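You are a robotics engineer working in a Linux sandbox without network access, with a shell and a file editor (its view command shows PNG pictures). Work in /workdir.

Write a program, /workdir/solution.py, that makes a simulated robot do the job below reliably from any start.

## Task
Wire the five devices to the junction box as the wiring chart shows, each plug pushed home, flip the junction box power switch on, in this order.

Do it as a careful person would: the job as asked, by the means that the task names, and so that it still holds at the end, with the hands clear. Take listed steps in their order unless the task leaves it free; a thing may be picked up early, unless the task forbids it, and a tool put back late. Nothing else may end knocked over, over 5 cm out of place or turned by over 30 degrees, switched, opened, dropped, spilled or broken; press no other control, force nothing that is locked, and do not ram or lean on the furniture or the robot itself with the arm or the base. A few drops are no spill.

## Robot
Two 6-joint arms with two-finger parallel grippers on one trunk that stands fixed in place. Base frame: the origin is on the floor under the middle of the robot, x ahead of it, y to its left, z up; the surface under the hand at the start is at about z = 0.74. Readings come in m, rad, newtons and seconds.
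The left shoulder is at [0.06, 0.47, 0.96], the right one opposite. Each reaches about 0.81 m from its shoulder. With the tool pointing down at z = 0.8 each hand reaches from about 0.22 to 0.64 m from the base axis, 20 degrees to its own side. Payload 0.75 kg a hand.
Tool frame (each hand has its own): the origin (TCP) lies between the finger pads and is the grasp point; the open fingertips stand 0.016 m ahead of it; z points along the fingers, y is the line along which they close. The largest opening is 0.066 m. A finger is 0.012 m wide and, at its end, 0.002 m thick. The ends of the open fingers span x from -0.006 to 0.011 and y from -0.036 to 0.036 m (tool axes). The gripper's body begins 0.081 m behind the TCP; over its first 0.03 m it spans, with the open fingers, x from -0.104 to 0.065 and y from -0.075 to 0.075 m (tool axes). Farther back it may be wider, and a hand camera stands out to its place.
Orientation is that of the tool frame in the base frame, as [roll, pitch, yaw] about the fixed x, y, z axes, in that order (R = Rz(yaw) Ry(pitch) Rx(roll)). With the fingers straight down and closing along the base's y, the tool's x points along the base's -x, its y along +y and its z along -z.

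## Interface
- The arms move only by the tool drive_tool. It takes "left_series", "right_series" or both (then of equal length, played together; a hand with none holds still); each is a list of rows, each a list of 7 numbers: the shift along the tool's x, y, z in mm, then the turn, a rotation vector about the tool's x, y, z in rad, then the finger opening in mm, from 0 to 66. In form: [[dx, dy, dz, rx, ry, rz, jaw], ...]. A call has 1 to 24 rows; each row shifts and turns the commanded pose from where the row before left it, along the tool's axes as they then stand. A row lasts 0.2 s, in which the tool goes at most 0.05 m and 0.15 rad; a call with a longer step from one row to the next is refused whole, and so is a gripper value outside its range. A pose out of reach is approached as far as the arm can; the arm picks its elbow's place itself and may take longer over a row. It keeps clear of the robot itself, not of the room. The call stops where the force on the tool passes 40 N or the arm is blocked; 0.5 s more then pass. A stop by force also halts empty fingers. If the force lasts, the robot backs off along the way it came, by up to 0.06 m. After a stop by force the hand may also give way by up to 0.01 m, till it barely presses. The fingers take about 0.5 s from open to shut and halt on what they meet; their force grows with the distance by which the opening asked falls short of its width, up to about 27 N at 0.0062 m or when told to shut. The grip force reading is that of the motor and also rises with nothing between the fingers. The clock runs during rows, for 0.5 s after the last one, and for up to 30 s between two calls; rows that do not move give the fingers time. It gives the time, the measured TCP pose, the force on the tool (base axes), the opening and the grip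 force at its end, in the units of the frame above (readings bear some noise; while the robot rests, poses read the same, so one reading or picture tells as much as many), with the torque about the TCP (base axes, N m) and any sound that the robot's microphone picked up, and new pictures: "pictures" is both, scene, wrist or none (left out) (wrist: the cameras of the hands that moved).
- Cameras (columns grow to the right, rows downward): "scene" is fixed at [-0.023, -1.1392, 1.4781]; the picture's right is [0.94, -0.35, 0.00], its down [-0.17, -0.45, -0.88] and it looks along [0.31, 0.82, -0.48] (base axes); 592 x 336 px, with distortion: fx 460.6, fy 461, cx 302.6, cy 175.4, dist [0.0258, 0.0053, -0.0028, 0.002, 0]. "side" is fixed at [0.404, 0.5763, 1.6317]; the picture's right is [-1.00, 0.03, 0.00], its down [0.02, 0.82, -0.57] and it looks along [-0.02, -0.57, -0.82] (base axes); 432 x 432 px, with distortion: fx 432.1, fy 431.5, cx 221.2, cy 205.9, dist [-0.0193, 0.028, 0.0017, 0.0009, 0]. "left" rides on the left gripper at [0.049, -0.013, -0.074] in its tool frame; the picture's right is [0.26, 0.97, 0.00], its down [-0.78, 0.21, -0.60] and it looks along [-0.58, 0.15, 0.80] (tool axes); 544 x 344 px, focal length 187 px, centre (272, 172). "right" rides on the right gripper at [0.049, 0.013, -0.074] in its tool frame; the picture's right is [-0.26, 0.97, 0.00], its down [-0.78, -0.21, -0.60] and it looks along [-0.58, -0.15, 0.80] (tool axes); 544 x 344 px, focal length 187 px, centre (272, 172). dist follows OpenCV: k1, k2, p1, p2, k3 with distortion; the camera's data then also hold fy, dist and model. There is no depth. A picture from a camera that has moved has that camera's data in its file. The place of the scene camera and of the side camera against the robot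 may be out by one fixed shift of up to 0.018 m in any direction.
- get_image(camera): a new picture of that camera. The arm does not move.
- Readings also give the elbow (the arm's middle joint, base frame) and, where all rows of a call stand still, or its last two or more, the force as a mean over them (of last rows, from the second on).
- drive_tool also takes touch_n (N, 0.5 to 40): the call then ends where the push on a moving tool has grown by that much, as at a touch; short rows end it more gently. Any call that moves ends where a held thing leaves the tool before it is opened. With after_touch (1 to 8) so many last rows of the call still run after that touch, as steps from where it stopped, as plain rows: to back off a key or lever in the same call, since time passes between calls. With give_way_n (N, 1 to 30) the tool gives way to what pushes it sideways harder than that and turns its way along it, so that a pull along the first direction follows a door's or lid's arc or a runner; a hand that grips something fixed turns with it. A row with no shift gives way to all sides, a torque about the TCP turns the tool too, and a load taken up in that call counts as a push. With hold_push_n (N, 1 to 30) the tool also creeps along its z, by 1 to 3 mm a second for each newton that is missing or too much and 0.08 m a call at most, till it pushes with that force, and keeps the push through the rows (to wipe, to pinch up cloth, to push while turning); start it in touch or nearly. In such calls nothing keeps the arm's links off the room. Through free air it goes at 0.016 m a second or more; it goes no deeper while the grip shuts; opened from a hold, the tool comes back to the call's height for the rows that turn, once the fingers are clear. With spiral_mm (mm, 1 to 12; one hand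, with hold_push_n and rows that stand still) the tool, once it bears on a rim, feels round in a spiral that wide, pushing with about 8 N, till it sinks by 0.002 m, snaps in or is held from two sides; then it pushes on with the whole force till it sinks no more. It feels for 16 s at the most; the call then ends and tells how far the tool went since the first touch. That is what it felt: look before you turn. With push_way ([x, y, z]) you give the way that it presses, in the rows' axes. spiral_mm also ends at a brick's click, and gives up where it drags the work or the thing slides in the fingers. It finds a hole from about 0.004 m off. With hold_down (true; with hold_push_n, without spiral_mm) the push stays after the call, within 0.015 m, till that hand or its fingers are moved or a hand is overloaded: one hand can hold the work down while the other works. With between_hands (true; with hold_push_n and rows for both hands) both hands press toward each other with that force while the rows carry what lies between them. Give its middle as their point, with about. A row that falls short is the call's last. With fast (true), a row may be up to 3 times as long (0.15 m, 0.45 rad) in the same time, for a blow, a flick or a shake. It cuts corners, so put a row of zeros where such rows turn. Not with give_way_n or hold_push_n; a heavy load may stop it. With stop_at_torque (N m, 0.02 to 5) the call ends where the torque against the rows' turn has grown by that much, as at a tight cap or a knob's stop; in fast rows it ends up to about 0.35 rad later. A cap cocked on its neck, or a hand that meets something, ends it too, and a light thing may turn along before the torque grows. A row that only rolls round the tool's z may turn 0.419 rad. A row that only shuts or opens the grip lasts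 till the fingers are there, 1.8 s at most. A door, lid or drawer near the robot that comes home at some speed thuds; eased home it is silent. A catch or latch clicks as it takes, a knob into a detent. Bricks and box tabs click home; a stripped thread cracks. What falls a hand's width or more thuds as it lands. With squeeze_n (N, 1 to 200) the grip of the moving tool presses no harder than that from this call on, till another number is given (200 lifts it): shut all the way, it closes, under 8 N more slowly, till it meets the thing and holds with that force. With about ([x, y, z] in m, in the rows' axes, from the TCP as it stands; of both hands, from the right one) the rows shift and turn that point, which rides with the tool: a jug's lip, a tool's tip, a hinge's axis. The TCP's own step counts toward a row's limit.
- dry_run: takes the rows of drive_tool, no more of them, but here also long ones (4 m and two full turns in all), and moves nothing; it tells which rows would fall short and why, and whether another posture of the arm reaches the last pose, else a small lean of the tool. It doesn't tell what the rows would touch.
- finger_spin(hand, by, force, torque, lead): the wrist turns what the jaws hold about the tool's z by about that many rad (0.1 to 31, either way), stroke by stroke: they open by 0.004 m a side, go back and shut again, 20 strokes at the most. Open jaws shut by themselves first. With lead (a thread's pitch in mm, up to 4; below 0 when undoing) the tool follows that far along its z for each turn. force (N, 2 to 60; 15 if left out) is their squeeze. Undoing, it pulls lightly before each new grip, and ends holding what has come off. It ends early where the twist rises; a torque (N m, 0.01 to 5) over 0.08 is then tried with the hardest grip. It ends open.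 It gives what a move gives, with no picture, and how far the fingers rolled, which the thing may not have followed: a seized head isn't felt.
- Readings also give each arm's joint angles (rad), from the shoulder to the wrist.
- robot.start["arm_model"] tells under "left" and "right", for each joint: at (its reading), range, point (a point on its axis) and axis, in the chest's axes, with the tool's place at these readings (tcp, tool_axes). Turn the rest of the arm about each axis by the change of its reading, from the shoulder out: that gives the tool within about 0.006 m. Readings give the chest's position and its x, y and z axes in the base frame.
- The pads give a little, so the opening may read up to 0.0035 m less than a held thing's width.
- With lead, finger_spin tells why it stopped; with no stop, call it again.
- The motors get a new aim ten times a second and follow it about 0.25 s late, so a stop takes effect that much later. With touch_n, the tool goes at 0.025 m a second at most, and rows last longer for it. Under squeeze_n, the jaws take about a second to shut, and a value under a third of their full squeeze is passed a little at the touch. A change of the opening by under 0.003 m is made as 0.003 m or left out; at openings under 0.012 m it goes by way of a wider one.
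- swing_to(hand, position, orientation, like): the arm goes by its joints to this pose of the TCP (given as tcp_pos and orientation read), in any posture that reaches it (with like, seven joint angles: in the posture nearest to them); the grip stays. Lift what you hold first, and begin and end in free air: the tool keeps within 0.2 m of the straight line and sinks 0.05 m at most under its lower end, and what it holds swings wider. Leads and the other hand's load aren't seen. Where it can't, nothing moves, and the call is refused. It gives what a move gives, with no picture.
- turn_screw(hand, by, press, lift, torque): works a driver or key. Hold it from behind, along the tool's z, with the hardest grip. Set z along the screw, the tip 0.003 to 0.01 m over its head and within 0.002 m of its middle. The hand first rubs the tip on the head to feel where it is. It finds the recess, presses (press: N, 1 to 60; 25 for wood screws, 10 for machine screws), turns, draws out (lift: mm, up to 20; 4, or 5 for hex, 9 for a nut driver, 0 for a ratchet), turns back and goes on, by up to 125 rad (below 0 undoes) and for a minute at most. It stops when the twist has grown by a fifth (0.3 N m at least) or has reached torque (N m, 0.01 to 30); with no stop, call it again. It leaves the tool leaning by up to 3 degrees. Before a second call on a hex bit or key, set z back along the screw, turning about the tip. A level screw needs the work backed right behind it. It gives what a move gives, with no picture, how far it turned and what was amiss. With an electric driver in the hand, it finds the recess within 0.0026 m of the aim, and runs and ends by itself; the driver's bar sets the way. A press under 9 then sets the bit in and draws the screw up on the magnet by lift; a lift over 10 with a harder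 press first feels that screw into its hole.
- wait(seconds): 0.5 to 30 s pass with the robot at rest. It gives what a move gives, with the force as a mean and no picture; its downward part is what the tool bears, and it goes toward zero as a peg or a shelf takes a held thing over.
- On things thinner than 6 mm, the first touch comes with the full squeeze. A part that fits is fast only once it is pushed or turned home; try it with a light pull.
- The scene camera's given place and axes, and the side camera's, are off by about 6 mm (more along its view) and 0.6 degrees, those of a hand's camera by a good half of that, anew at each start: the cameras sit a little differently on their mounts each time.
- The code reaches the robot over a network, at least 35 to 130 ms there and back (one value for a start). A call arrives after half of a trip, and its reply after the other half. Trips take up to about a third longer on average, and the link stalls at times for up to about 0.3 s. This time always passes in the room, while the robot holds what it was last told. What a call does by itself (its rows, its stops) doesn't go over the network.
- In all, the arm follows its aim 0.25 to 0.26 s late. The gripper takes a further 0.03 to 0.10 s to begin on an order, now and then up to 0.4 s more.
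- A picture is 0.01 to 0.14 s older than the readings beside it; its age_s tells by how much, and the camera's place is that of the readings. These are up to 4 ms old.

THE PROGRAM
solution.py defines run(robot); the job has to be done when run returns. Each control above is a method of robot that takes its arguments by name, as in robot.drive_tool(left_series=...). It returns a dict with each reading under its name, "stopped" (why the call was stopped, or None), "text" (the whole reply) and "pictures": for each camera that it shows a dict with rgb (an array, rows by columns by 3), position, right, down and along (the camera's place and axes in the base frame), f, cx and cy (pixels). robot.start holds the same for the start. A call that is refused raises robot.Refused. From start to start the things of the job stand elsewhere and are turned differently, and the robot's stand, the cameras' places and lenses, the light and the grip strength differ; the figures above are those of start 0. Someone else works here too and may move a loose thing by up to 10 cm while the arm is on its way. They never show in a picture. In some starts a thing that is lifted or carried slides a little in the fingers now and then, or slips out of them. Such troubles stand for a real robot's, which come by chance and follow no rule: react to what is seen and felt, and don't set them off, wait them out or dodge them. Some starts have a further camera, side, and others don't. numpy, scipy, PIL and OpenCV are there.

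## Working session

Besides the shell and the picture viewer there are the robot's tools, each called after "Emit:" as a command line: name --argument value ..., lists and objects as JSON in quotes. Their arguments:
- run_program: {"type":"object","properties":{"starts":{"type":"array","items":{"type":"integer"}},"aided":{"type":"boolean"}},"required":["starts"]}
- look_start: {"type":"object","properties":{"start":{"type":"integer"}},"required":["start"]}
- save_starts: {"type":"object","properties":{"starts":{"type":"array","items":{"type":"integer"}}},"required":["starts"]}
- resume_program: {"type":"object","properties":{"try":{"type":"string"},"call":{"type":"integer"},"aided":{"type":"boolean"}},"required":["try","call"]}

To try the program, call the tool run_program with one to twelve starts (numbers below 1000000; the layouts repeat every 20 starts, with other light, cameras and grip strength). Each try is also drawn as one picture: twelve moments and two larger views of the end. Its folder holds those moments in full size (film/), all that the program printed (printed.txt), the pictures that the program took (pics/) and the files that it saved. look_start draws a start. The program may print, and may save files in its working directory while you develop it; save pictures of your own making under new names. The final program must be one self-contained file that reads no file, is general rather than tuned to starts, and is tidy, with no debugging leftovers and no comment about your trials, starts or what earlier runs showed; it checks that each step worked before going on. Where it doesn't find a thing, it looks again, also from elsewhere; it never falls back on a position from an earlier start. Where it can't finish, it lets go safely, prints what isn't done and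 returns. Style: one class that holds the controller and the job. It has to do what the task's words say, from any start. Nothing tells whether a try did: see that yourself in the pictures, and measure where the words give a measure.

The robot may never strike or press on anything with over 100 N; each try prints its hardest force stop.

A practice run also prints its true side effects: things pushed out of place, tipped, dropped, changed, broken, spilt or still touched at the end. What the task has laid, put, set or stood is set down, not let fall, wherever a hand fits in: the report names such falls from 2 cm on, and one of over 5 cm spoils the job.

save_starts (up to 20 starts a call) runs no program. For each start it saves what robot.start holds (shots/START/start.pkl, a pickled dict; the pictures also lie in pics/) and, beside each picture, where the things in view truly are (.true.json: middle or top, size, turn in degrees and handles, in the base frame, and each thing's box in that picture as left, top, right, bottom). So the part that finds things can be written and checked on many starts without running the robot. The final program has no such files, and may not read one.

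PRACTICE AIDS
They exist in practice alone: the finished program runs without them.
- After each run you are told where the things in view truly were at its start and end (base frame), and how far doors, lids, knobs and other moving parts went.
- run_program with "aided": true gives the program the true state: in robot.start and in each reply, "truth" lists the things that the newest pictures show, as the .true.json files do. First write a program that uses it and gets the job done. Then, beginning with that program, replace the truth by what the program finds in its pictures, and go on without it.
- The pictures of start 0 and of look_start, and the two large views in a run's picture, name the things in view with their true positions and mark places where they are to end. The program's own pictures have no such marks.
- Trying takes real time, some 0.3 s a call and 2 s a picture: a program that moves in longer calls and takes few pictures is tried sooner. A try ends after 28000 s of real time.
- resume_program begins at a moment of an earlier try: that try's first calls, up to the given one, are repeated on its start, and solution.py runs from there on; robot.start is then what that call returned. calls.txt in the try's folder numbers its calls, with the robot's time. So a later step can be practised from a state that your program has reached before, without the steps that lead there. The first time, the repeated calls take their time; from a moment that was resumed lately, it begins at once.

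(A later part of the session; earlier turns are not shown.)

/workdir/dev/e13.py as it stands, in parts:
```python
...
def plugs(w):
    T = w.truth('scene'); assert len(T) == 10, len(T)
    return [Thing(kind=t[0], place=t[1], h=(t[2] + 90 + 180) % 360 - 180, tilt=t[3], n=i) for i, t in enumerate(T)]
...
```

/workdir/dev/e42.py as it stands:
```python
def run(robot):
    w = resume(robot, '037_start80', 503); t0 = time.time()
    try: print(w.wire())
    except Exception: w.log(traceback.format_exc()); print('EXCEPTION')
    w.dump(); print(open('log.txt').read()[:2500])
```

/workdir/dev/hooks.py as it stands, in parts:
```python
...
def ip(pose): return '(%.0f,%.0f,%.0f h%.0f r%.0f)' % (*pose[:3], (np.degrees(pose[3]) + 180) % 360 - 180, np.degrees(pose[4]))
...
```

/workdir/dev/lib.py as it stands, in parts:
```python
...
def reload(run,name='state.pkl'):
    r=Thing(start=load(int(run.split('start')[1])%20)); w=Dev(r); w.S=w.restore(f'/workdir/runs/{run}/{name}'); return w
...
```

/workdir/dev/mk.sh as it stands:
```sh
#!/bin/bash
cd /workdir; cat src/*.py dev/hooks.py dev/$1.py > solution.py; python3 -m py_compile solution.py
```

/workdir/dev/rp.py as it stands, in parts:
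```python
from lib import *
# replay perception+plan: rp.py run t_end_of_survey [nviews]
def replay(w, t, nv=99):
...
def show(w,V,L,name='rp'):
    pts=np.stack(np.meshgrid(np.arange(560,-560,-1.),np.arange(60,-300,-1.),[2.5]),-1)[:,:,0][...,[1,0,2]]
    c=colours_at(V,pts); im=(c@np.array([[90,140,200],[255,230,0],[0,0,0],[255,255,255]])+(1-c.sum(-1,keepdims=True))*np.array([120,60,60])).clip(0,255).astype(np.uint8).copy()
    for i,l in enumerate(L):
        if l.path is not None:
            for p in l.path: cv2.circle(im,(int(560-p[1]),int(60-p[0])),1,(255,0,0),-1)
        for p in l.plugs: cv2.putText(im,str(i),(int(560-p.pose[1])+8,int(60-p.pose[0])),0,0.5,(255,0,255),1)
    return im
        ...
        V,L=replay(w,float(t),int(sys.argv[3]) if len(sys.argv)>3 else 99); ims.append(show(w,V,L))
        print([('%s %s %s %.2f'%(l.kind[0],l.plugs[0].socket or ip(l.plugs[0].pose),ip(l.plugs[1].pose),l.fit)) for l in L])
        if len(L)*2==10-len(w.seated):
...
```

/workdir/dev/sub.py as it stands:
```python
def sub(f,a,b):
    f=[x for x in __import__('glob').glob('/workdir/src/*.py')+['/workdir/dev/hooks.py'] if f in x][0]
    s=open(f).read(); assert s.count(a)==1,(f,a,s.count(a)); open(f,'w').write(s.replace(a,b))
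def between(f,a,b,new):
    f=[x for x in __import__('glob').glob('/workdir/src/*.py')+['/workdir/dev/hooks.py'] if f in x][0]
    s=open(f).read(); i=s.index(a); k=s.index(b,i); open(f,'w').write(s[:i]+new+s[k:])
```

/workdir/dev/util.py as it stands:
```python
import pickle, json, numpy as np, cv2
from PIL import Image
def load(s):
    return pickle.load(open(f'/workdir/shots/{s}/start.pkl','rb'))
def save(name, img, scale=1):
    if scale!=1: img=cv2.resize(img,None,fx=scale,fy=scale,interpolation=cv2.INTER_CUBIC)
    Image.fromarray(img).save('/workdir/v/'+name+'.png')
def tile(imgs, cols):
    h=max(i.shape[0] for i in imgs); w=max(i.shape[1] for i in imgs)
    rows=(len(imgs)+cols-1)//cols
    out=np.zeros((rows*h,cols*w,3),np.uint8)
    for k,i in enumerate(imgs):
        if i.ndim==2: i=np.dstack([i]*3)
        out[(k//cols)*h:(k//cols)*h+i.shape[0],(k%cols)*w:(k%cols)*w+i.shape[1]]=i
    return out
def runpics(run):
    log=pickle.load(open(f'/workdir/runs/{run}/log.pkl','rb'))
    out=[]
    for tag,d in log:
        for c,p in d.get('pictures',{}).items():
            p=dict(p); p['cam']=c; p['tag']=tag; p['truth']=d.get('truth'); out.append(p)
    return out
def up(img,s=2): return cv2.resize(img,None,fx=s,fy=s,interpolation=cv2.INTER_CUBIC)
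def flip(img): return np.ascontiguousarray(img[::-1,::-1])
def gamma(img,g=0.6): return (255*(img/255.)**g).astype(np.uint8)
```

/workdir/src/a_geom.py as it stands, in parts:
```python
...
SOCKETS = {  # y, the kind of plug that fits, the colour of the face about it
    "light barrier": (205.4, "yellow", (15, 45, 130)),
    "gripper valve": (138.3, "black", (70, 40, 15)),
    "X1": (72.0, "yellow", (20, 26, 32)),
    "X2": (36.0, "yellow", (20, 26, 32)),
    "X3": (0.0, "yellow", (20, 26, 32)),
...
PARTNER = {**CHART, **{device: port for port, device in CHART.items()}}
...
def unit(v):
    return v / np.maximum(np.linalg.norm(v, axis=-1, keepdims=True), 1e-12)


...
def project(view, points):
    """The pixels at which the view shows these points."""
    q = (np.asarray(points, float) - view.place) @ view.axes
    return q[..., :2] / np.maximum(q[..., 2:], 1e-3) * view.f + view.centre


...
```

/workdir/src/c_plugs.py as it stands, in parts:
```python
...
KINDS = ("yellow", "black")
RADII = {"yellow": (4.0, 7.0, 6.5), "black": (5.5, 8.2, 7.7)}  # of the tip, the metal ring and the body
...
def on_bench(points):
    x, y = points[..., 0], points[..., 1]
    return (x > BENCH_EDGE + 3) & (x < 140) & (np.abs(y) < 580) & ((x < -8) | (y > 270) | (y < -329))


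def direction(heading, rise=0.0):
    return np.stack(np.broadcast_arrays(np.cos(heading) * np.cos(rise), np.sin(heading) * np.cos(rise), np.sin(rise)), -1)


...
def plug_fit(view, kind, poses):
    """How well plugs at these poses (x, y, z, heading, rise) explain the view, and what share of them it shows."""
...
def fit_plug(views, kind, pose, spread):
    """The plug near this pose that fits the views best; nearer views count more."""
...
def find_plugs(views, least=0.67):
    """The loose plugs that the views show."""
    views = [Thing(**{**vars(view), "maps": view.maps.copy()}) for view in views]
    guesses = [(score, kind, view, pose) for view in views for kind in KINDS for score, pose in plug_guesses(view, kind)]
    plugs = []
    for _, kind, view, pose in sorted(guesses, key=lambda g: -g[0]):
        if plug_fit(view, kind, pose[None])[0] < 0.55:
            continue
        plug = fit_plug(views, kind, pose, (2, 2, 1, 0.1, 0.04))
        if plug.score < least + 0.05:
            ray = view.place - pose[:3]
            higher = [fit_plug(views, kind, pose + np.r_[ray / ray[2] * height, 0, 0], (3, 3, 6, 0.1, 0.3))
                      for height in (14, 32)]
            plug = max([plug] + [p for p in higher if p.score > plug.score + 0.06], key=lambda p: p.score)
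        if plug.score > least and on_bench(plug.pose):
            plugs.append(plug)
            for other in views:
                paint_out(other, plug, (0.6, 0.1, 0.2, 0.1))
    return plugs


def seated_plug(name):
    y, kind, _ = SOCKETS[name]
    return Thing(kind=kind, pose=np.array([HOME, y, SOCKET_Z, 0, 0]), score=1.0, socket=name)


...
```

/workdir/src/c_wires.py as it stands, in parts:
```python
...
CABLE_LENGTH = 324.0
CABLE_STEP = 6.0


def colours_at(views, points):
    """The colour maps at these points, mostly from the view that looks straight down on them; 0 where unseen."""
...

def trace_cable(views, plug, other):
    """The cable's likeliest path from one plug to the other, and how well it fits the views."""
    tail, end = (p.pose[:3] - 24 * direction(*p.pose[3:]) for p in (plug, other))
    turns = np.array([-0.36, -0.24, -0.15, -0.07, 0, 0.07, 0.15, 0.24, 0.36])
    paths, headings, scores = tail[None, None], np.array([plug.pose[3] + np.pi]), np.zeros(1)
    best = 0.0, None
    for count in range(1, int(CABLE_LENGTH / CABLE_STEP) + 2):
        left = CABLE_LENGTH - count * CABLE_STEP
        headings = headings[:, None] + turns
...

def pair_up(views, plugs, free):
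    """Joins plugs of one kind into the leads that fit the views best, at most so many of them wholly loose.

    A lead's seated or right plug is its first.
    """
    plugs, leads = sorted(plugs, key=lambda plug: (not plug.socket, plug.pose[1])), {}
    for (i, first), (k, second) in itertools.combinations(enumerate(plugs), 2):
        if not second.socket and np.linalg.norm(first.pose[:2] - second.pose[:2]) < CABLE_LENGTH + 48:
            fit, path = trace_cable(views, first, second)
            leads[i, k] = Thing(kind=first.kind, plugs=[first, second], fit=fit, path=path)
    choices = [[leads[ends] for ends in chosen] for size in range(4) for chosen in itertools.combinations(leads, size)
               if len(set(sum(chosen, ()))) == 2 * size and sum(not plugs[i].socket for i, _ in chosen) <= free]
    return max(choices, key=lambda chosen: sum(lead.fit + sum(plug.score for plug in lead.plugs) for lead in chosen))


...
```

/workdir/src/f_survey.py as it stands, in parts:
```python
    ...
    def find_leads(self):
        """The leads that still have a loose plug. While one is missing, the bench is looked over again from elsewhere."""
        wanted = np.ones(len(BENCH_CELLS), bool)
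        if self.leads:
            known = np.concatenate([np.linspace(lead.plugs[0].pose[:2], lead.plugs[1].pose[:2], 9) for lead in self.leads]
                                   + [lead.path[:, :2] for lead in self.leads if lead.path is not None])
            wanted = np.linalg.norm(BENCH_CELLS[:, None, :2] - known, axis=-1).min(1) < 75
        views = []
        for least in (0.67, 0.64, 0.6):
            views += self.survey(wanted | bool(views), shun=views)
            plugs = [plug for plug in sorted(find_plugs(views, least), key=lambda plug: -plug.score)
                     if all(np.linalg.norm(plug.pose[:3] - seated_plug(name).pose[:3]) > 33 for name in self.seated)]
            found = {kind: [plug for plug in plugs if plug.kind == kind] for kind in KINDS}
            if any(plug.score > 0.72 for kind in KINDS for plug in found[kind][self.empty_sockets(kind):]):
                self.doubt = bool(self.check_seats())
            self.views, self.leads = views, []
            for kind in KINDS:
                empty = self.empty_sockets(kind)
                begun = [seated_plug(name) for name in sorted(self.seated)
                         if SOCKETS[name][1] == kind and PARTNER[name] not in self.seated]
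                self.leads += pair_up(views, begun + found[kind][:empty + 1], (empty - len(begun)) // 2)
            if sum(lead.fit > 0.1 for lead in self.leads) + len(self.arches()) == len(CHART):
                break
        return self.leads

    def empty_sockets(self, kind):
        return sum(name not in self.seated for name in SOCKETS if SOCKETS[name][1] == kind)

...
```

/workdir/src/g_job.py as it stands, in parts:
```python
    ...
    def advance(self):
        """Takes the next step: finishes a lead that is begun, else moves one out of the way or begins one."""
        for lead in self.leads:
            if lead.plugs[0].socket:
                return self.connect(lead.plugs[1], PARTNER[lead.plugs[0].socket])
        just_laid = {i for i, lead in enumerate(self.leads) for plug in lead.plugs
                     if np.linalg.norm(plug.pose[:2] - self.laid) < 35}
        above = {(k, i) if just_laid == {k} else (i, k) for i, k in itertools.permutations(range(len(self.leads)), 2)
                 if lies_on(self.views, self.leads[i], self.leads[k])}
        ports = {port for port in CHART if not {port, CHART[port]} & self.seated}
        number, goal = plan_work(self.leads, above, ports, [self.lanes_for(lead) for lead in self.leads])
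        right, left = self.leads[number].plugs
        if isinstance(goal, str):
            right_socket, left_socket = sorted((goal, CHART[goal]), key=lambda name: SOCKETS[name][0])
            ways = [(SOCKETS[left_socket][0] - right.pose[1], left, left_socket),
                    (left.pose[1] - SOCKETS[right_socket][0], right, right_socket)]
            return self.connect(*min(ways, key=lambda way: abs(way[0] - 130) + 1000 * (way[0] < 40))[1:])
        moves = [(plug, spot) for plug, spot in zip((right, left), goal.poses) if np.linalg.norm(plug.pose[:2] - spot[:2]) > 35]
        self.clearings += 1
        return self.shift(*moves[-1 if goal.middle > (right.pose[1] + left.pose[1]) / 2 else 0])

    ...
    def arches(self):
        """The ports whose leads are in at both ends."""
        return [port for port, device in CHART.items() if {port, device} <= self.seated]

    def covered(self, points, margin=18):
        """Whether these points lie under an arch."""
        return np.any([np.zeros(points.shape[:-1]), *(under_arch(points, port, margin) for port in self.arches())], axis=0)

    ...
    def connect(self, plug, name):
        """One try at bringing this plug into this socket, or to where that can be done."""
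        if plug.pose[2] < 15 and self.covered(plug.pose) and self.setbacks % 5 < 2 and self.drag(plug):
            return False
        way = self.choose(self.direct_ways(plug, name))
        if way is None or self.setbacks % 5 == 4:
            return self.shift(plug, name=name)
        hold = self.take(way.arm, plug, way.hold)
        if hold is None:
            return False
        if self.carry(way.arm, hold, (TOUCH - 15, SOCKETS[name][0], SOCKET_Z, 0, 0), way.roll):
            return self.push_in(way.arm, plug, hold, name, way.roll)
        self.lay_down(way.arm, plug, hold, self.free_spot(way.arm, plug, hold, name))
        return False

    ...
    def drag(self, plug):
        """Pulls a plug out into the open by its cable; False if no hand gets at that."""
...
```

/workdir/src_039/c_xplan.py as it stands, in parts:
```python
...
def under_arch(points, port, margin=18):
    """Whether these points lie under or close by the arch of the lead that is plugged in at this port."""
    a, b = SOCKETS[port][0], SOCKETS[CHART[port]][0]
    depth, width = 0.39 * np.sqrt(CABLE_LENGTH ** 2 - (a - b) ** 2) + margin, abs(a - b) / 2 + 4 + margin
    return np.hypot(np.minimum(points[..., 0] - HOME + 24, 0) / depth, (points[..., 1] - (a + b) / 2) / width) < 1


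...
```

View /workdir/v/rp.png

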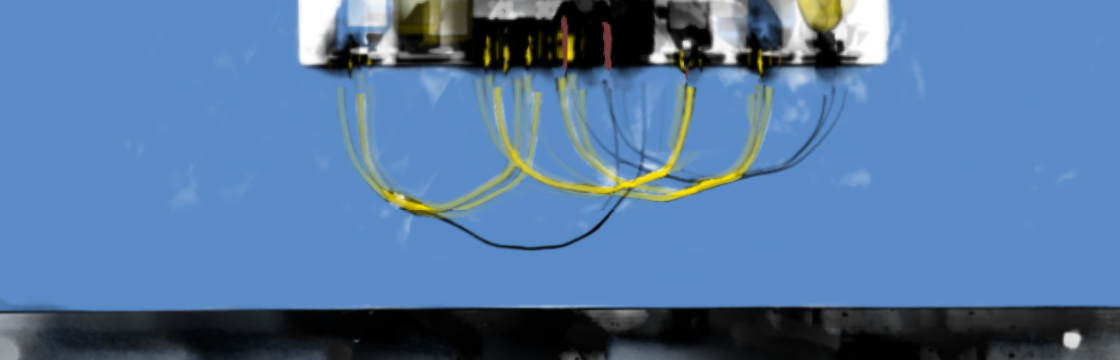

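```bash
cd /workdir/dev; cat lib.py | head -60; cat > t112.py <<'E'
from rp import *
w=reload('040_start112'); [setattr(a,'rest',a.at.copy()) for a in w.arms]
print(sorted(w.S['marks']))
V,L=replay(w,720.)
P=np.array([-143,152,8.2]); ims=[]
for v in V:
    u=project(v,P[None])[0]
    if 20<u[0]<524 and 20<u[1]<324:
        c=cv2.getRectSubPix(v.rgb,(70,70),tuple(map(float,u))); m=np.dstack([cv2.getRectSubPix(np.ascontiguousarray(v.maps[...,k]),(70,70),tuple(map(float,u))) for k in range(4)])
        m=(m@np.array([[90,140,200],[255,230,0],[0,0,0],[255,255,255]])).clip(0,255).astype(np.uint8)
        ims.append(np.vstack([up(gamma(c,0.7),3),up(m,3)]))
        print(v.n, v.place.round(), plug_fit(v,'black',np.array([[*P,np.radians(70),0]])))
save('q',tile(ims,6))
p=fit_plug(V,'black',np.r_[P,np.radians(70),0],(3,3,2,.2,.05)); print(ip(p.pose),p.score)
E
python3 t112.py
```

```text
from util import *
import glob
exec(''.join(open(f).read() for f in sorted(glob.glob('/workdir/src/*.py')))+open('/workdir/dev/hooks.py').read())
def reload(run,name='state.pkl'):
    r=Thing(start=load(int(run.split('start')[1])%20)); w=Dev(r); w.S=w.restore(f'/workdir/runs/{run}/{name}'); return w
def layout(s):
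    T=json.load(open(f'/workdir/shots/{s}/pics/000_scene.true.json'))
    import os
    best=None
    for cam in ('side','scene','left','right'):
        f=f'/workdir/shots/{s}/pics/000_{cam}.true.json'
        if os.path.exists(f):
            T=json.load(open(f)); T=T['things'] if isinstance(T,dict) else T
            if best is None or len(T)>len(best): best=T
    return best
def survey_run(s):
    run=('016' if s<30 else '017')+'_start%d'%s
    w=reload(run); n,T=pickle.load(open(f'/workdir/runs/{run}/truth.pkl','rb'))
    T=layout(s%20); sw=[t for t in T if 'switch' in t['name']][0]; O=1000*np.array(sw['pivot'])-[46,-40,79]
    P=[(t['name'][0],1000*np.array(t['centre'])-O,(t['yaw']+90+180)%360-180) for t in T if 'plug' in t['name']]
    return w,w.all[n:],P
[34, 60, 83, 108, 133, 158, 194, 228, 252, 285, 325, 364, 399, 437, 491, 526, 560, 602, 643, 685, 717, 749, 792, 796, 827, 859]
15 views []
127 [-81. 236. 314.] (array([0.4]), array([1.]))
128 [-218.  416.  312.] (array([0.5]), array([0.]))
129 [-144. -243.  313.] (array([0.5]), array([0.]))
131 [-142.  475.  315.] (array([0.5]), array([0.]))
132 [-140.  297.  316.] (array([0.5]), array([0.]))
134 [-178.   -3.  302.] (array([0.5]), array([1.]))
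135 [-218.   57.  309.] (array([0.5]), array([0.7]))
136 [-219.  236.  311.] (array([0.6]), array([0.7]))
137 [-101.  418.  311.] (array([0.5]), array([1.]))
(-143,152,8 h64 r0) 0.5100939883838082
```

View /workdir/v/q.png

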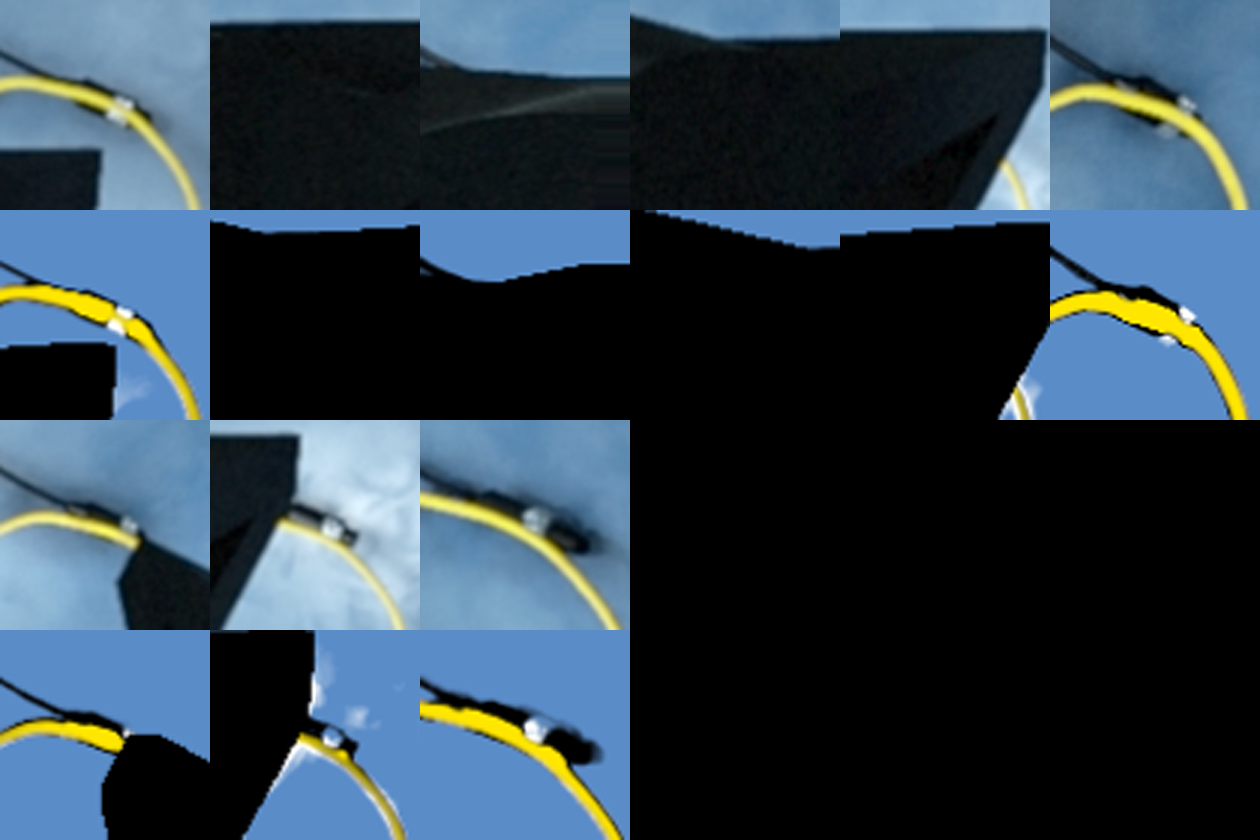

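```bash
cd /workdir; cp -r src src_040; cd dev; cat > ed1.py <<'E'
from sub import *
sub('c_plugs','        if plug.score > least and on_bench(plug.pose):','        if plug.score > least and on_bench(plug.pose[:3] + np.outer((0, 10), X)).all():')
between('c_wires','def trace_cable','def pair_up','''def trace_cable(views, plug, other=None, arches=()):
    """The cable's likeliest path from a plug, to the other if given and not along these arches, and how well it fits."""
    tail = plug.pose[:3] - 24 * direction(*plug.pose[3:])
    turns = np.array([-0.36, -0.24, -0.15, -0.07, 0, 0.07, 0.15, 0.24, 0.36])
    paths, headings, scores = tail[None, None], np.array([plug.pose[3] + np.pi]), np.zeros(1)
    best = 0.0, None
    for count in range(1, int(CABLE_LENGTH / CABLE_STEP) + 2):
        left = CABLE_LENGTH - count * CABLE_STEP
        headings = headings[:, None] + turns
        points = paths[:, -1:] + CABLE_STEP * direction(headings)
        points[..., 2] = 2.5 + (tail[2] - 2.5) * (1 + np.cos(np.pi * min(count * CABLE_STEP / 230, 1))) / 2
        seen = colours_at(views, points)
        if plug.kind == "black":
            seen *= on_bench(points)[..., None]
        gain = seen[..., 1 + KINDS.index(plug.kind)] + (0.55 if other else 0.15) * (1 - seen.sum(-1)) - 3 * turns ** 2
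        for port in arches:
            gain = np.where(under_arch(points, port, 14) & ~under_arch(points, port, -14), np.minimum(gain, 0.2), gain)
        scores, points, headings = (scores[:, None] + gain).ravel(), points.reshape(-1, 3), headings.ravel()
        short = miss = np.zeros(len(points))
        if other:
            lead, end = np.clip(left / 3, 0, 35), other.pose[:3] - 24 * direction(*other.pose[3:])
            span = np.linalg.norm((points + lead * (direction(headings) + direction(other.pose[3])) - end)[:, :2], axis=1)
            short = np.maximum(span + 2 * lead - max(left, 0) - 2, 0)
            miss = 0.01 * span + 0.2 * (1 - np.cos(headings - other.pose[3]))
        if short.min() > 15:
            break
        order = np.argsort(0.25 * short - scores)
        cells = (np.c_[points[:, :2] / 3, headings / 0.18].round() @ (1e6, 1e3, 1))[order]
        keep = order[np.sort(np.unique(cells, return_index=True)[1])[:450]]
        paths = np.concatenate([paths[keep // len(turns)], points[keep, None]], 1)
        headings, scores = headings[keep], scores[keep]
        if left < 20:
            fits = scores / count - miss[keep]
            best = max(best, (fits.max(), paths[fits.argmax()]), key=lambda b: b[0])
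    return best


def unseen_ends(views, plugs, arches):
    """Plugs that can't be made out, guessed from where the cables of the clearly seen ones end."""
    ends = []
    for plug in plugs:
        fit, path = trace_cable(views, plug, arches=arches) if plug.score > 0.72 else (0.0, None)
        if fit > 0.25:
            along = unit(path[-1] - path[-4])
            pose = np.array([*(path[-1] + 24 * along)[:2], RADII[plug.kind][1], np.arctan2(along[1], along[0]), 0])
            if all(np.linalg.norm(pose[:2] - known.pose[:2]) > 35 for known in plugs if not known.socket):
                ends.append(Thing(kind=plug.kind, pose=pose, score=GUESSED, socket=None))
    return ends


''')
sub('c_wires','CABLE_STEP = 6.0\n','CABLE_STEP = 6.0\nGUESSED = 0.5  # the score of a plug of which only the cable is seen\n')
sub('f_survey','''                self.leads += pair_up(views, begun + found[kind][:empty + 1], (empty - len(begun)) // 2)
''','''                ends = begun + found[kind][:empty + 1]
                if least < 0.62:
                    ends += unseen_ends(views, ends, [port for port in self.arches() if SOCKETS[port][1] == kind])
                self.leads += pair_up(views, ends, (empty - len(begun)) // 2)
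''')
sub('g_job','''            return self.connect(*min(ways, key=lambda way: abs(way[0] - 130) + 1000 * (way[0] < 40))[1:])''','''            return self.connect(*min(ways, key=lambda way: (way[1].score == GUESSED, way[0] < 40, abs(way[0] - 130)))[1:])''')
sub('g_job','''        if plug.pose[2] < 15 and self.covered(plug.pose) and self.setbacks % 5 < 2 and self.drag(plug):
            return False''','''        buried = plug.pose[2] < 15 and self.covered(plug.pose) and self.setbacks % 5 < 2
        if (buried or plug.score == GUESSED) and self.drag(plug):
            return False''')
E
python3 ed1.py
cat > t113.py <<'E'
from rp import *
import time
ims=[]
for a in sys.argv[1:]:
    run,t=a.split(':')
    w=reload(run); [setattr(a,'rest',a.at.copy()) for a in w.arms]
    V,L=replay(w,float(t)); t0=time.time()
    F=sorted(find_plugs(V,0.6),key=lambda p:-p.score); print([p.kind[0]+ip(p.pose)+'%.2f'%p.score for p in F]); L=[]
    for kind in KINDS:
        e=w.empty_sockets(kind); begun=[seated_plug(n) for n in w.seated if SOCKETS[n][1]==kind and PARTNER[n] not in w.seated]
        ends=begun+[p for p in F if p.kind==kind][:e+1]
        U=unseen_ends(V,ends,[p for p in w.arches() if SOCKETS[p][1]==kind]); print(kind,[ip(u.pose) for u in U])
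        L+=pair_up(V,ends+U,(e-len(begun))//2)
    print([('%s %s %s %.2f'%(l.kind[0],l.plugs[0].socket or ip(l.plugs[0].pose),ip(l.plugs[1].pose),l.fit)) for l in L], time.time()-t0)
    ims.append(show(w,V,L))
save('rp',np.vstack(ims))
E
python3 t113.py 040_start112:720 040_start112:1006 040_start112:1167; grep survey ../runs/037_start80/log.txt | tail -16 | cut -c1-150
```

```text
15 views []
['y(-27,81,7 h12 r0)0.61', 'y(-31,-122,7 h-6 r0)0.60', 'y(-143,152,7 h74 r0)0.60']
yellow []
black ['(-148,138,8 h64 r0)']
['b X5 (-148,138,8 h64 r0) 0.54'] 6.411317348480225
18 views []
['y(-143,151,7 h75 r0)0.61', 'y(-25,-191,7 h15 r0)0.60']
yellow []
black ['(-146,144,8 h69 r0)']
['b X5 (-146,144,8 h69 r0) 0.59'] 8.972901105880737
18 views []
['y(-18,94,7 h19 r0)0.63', 'b(-32,-46,43 h57 r-33)0.62', 'y(-143,151,7 h75 r0)0.61', 'y(-21,33,7 h2 r0)0.61', 'b(-25,45,37 h-110 r32)0.60', 'y(-27,32,39 h-7 r-11)0.60', 'b(-25,4,38 h-145 r42)0.60']
yellow []
black ['(-143,143,8 h65 r0)']
['b X5 (-25,45,37 h-110 r32) 0.46'] 12.112020015716553
 1619 #1192 survey 9 views ['y X1 (-43,-134,7 h-18 r0) 0.60', 'y light barrier (-31,8,7 h-25 r0) 0.71'] min 0.65
 1668 #1223 survey 13 views ['y X1 (-42,-136,7 h-21 r0) 0.61', 'y light barrier (-30,7,7 h-25 r0) 0.75'] min 0.65
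 1769 #1300 survey 9 views ['y X1 (-48,-146,12 h-25 r-20) 0.61', 'y light barrier (-32,7,7 h-30 r0) 0.73'] min 0.65
 1895 #1391 survey 15 views ['y X1 (-32,-160,11 h-7 r-21) 0.57', 'y light barrier (-33,11,7 h-21 r0) 0.64'] min 0.62
 1983 #1438 survey 15 views ['y X1 (-175,-168,7 h-80 r0) 0.59', 'y light barrier (-46,1,41 h-4 r14) 0.55'] min 0.61
 2082 #1501 survey 16 views ['y light barrier (-48,8,37 h-0 r12) 0.55'] min 0.64
 2133 #1530 survey 9 views ['y light barrier (-43,1,43 h-7 r18) 0.61'] min 0.65
 2185 #1562 survey 13 views ['y light barrier (-44,16,7 h4 r0) 0.57'] min 0.69
 2229 #1591 survey 9 views ['y light barrier (-42,3,39 h-5 r17) 0.61'] min 0.66
 2284 #1626 survey 15 views ['y light barrier (-44,1,44 h-3 r13) 0.54'] min 0.63
 2349 #1663 survey 16 views ['y light barrier (-42,-0,41 h-4 r7) 0.47'] min 0.60
 2394 #1686 survey 9 views ['y light barrier (-43,18,7 h2 r0) 0.55'] min 0.69
 2439 #1715 survey 9 views ['y light barrier (-41,6,35 h-10 r29) 0.58'] min 0.69
 2473 #1737 survey 9 views ['y light barrier (-39,2,45 h-1 r13) 0.57'] min 0.64
 2506 #1759 survey 9 views ['y light barrier (-42,19,7 h5 r0) 0.59'] min 0.69
 2549 #1788 survey 9 views ['y light barrier (-41,11,25 h-2 r17) 0.57'] min 0.69
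```

View /workdir/v/rp.png

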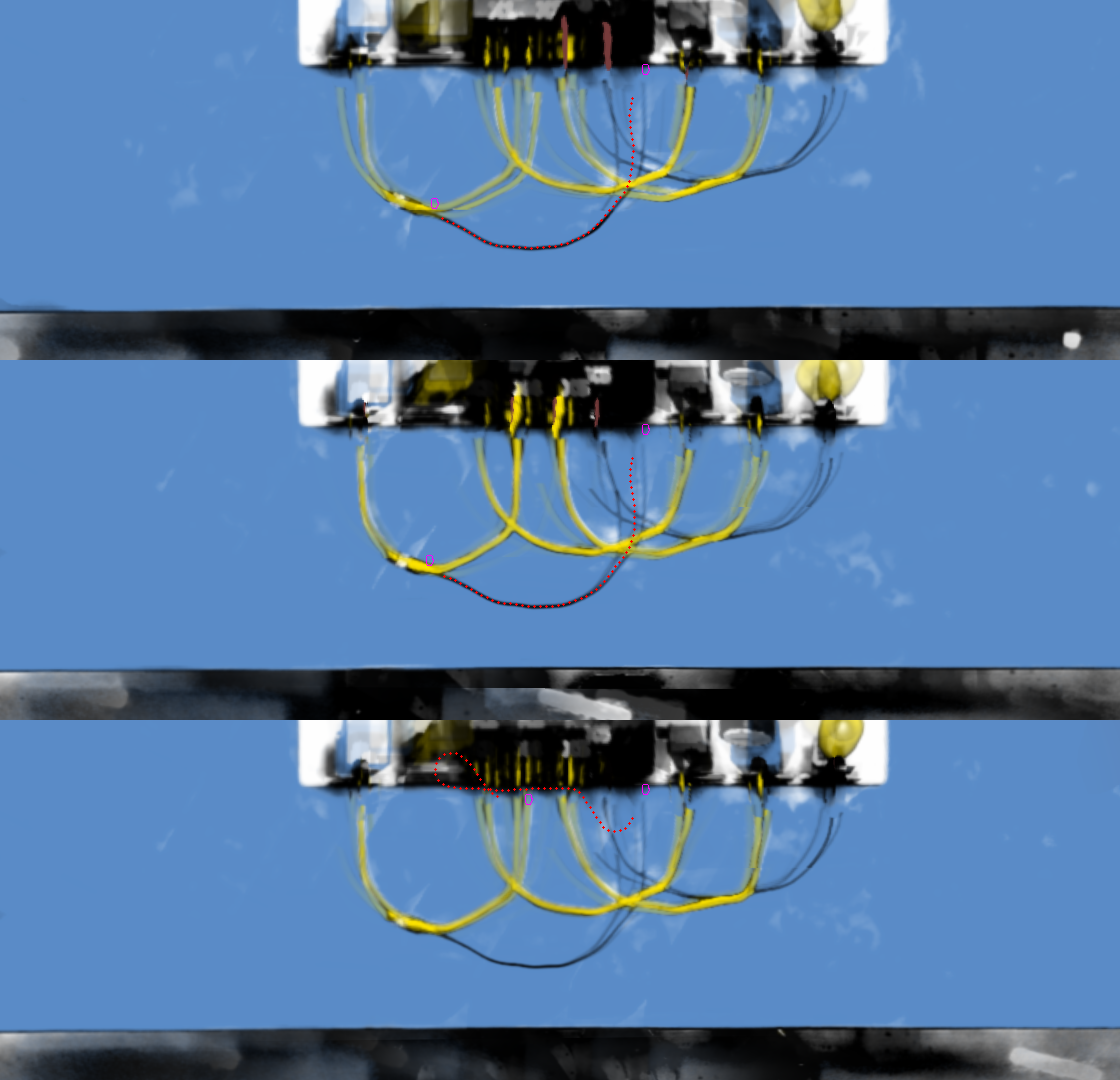

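```bash
cd /workdir/dev; cat > ed2.py <<'E'
from sub import *
sub('c_wires','''        for port in arches:
''','''        gain -= 0.5 * ((points[..., 0] > -8) & ~on_bench(points))
        for port in arches:
''')
E
python3 ed2.py; python3 t113.py 040_start112:1167 037_start80:2185 037_start80:2082; sed -i "s/'037_start80', 503/'040_start112', 526/" e42.py; ./mk.sh e42
```

```text
18 views []
['y(-18,94,7 h19 r0)0.63', 'b(-32,-46,43 h57 r-33)0.62', 'y(-143,151,7 h75 r0)0.61', 'y(-21,33,7 h2 r0)0.61', 'b(-25,45,37 h-110 r32)0.60', 'y(-27,32,39 h-7 r-11)0.60', 'b(-25,4,38 h-145 r42)0.60']
yellow []
black ['(-143,143,8 h65 r0)']
['b X5 (-143,143,8 h65 r0) 0.52'] 12.348547458648682
9 views ['y(-44,16,7 h4 r0)0.69']
['y(-21,1,7 h-8 r0)0.64', 'b(-24,79,35 h-103 r11)0.61', 'y(-24,213,38 h10 r-2)0.61']
yellow []
black []
['y light barrier (-21,1,7 h-8 r0) 0.55'] 5.9900031089782715
16 views ['y(-38,7,14 h1 r-34)0.76']
['y(-48,8,37 h-0 r12)0.64', 'y(-25,200,38 h-11 r-10)0.61', 'y(-34,12,7 h-26 r0)0.61', 'y(-38,-205,45 h-33 r-32)0.60']
yellow []
black []
['y light barrier (-48,8,37 h-0 r12) 0.55'] 11.257267713546753
```

View /workdir/v/rp.png

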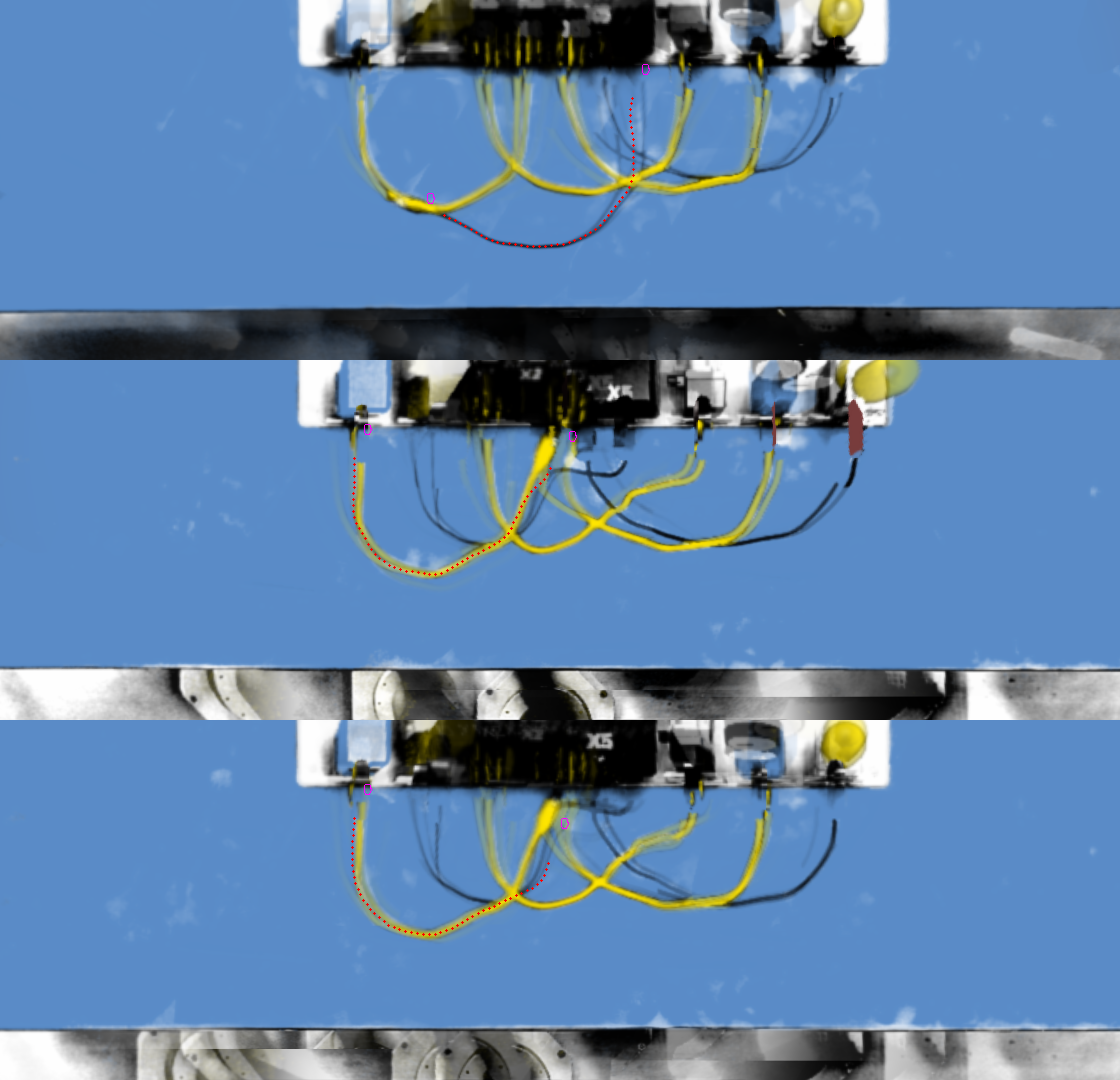

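Emit:
resume_program --try "040_start112" --call 526

```text
start 112: the program ran to its end; ended at 854 s after 107 calls; force stops 0; side effects: none; picture: runs/041_start112/film.png
truly, at the start (base frame, m): yellow lead middle [0.316, 0.244, 0.743]; yellow plug middle [0.413, 0.303, 0.747], turned -88.0 degrees; yellow plug middle [0.413, 0.187, 0.747], turned -91.0 degrees; black lead middle [0.34, -0.04, 0.743]; black plug middle [0.403, 0.053, 0.748], turned -65.0 degrees; black plug middle [0.452, -0.052, 0.748], turned -65.0 degrees; yellow lead middle [0.328, -0.275, 0.743]; yellow plug middle [0.44, -0.257, 0.747], turned -112.0 degrees; yellow plug middle [0.397, -0.364, 0.747], turned -112.0 degrees; black lead middle [0.305, 0.202, 0.745]; black plug middle [0.398, 0.266, 0.748], turned -85.0 degrees; black plug middle [0.405, 0.153, 0.748], turned -85.0 degrees; yellow lead middle [0.34, 0.056, 0.745]; yellow plug middle [0.439, 0.11, 0.747], turned -92.0 degrees; yellow plug middle [0.435, -0.006, 0.747], turned -93.0 degrees; junction box power switch middle [0.566, 0.01, 0.819], turned to -7.0 degrees (shut -7.0, open 7.0)
truly, at the end (base frame, m): yellow lead middle [0.415, 0.17, 0.77]; yellow plug middle [0.506, 0.255, 0.786], turned -90.0 degrees; yellow plug middle [0.506, 0.086, 0.786], turned -90.0 degrees; black lead middle [0.427, -0.103, 0.772]; black plug middle [0.506, 0.014, 0.786], turned -89.0 degrees; black plug middle [0.506, -0.22, 0.787], turned -90.0 degrees; yellow lead middle [0.42, -0.053, 0.772]; yellow plug middle [0.505, 0.05, 0.786], turned -89.0 degrees; yellow plug middle [0.506, -0.155, 0.785], turned -89.0 degrees; black lead middle [0.42, 0.084, 0.775]; black plug middle [0.506, 0.188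, 0.785], turned -90.0 degrees; black plug middle [0.505, -0.021, 0.787], turned -91.0 degrees; yellow lead middle [0.421, 0.017, 0.771]; yellow plug middle [0.506, 0.122, 0.786], turned -89.0 degrees; yellow plug middle [0.506, -0.088, 0.786], turned -90.0 degrees; junction box power switch middle [0.566, 0.01, 0.819], turned to -7.0 degrees (shut -7.0, open 7.0)
truly, parts that move: junction box power switch turns from -7 (shut) to 7 (open) degrees: -7 at the start, -7 to -7 on the way, -7 at the end
True
  745 #572 survey 21 views ['b X5 (-144,163,8 h72 r0) 0.61'] min 0.50
  745 #572 CONNECT gripper valve (-144,163,8 h72 r0)
  785 #582     DRAG 10 True
  785 #582    FAILED gripper valve
  790 #586 survey 2 views ['b X5 (-206,128,8 h87 r0) 0.64'] min 0.85
  790 #586 CONNECT gripper valve (-206,128,8 h87 r0)
  802 #593     take left 20  [-6.3  0.  10.5] tcp [-205.1  122.8   18.7] gap 14.9 F [-3.2  5.7 10.3]
  830 #613     push n2 t-0.2 4:1.3/-1 8:2.6 13:3.3 18:4.7 22:5.1/-1 26:6.4/-1 r-4 26:7.8 r+8 26:6.5/-2 r-12 26:9.0/2 r+8 
  837 #619     push 22:-8.6 16:-8.6 SNAP
  854 #633 seats 5 views; lost set() proud {}
```

```bash
cd /workdir/dev; ./mk.sh e15
```

```text
(no output)
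```

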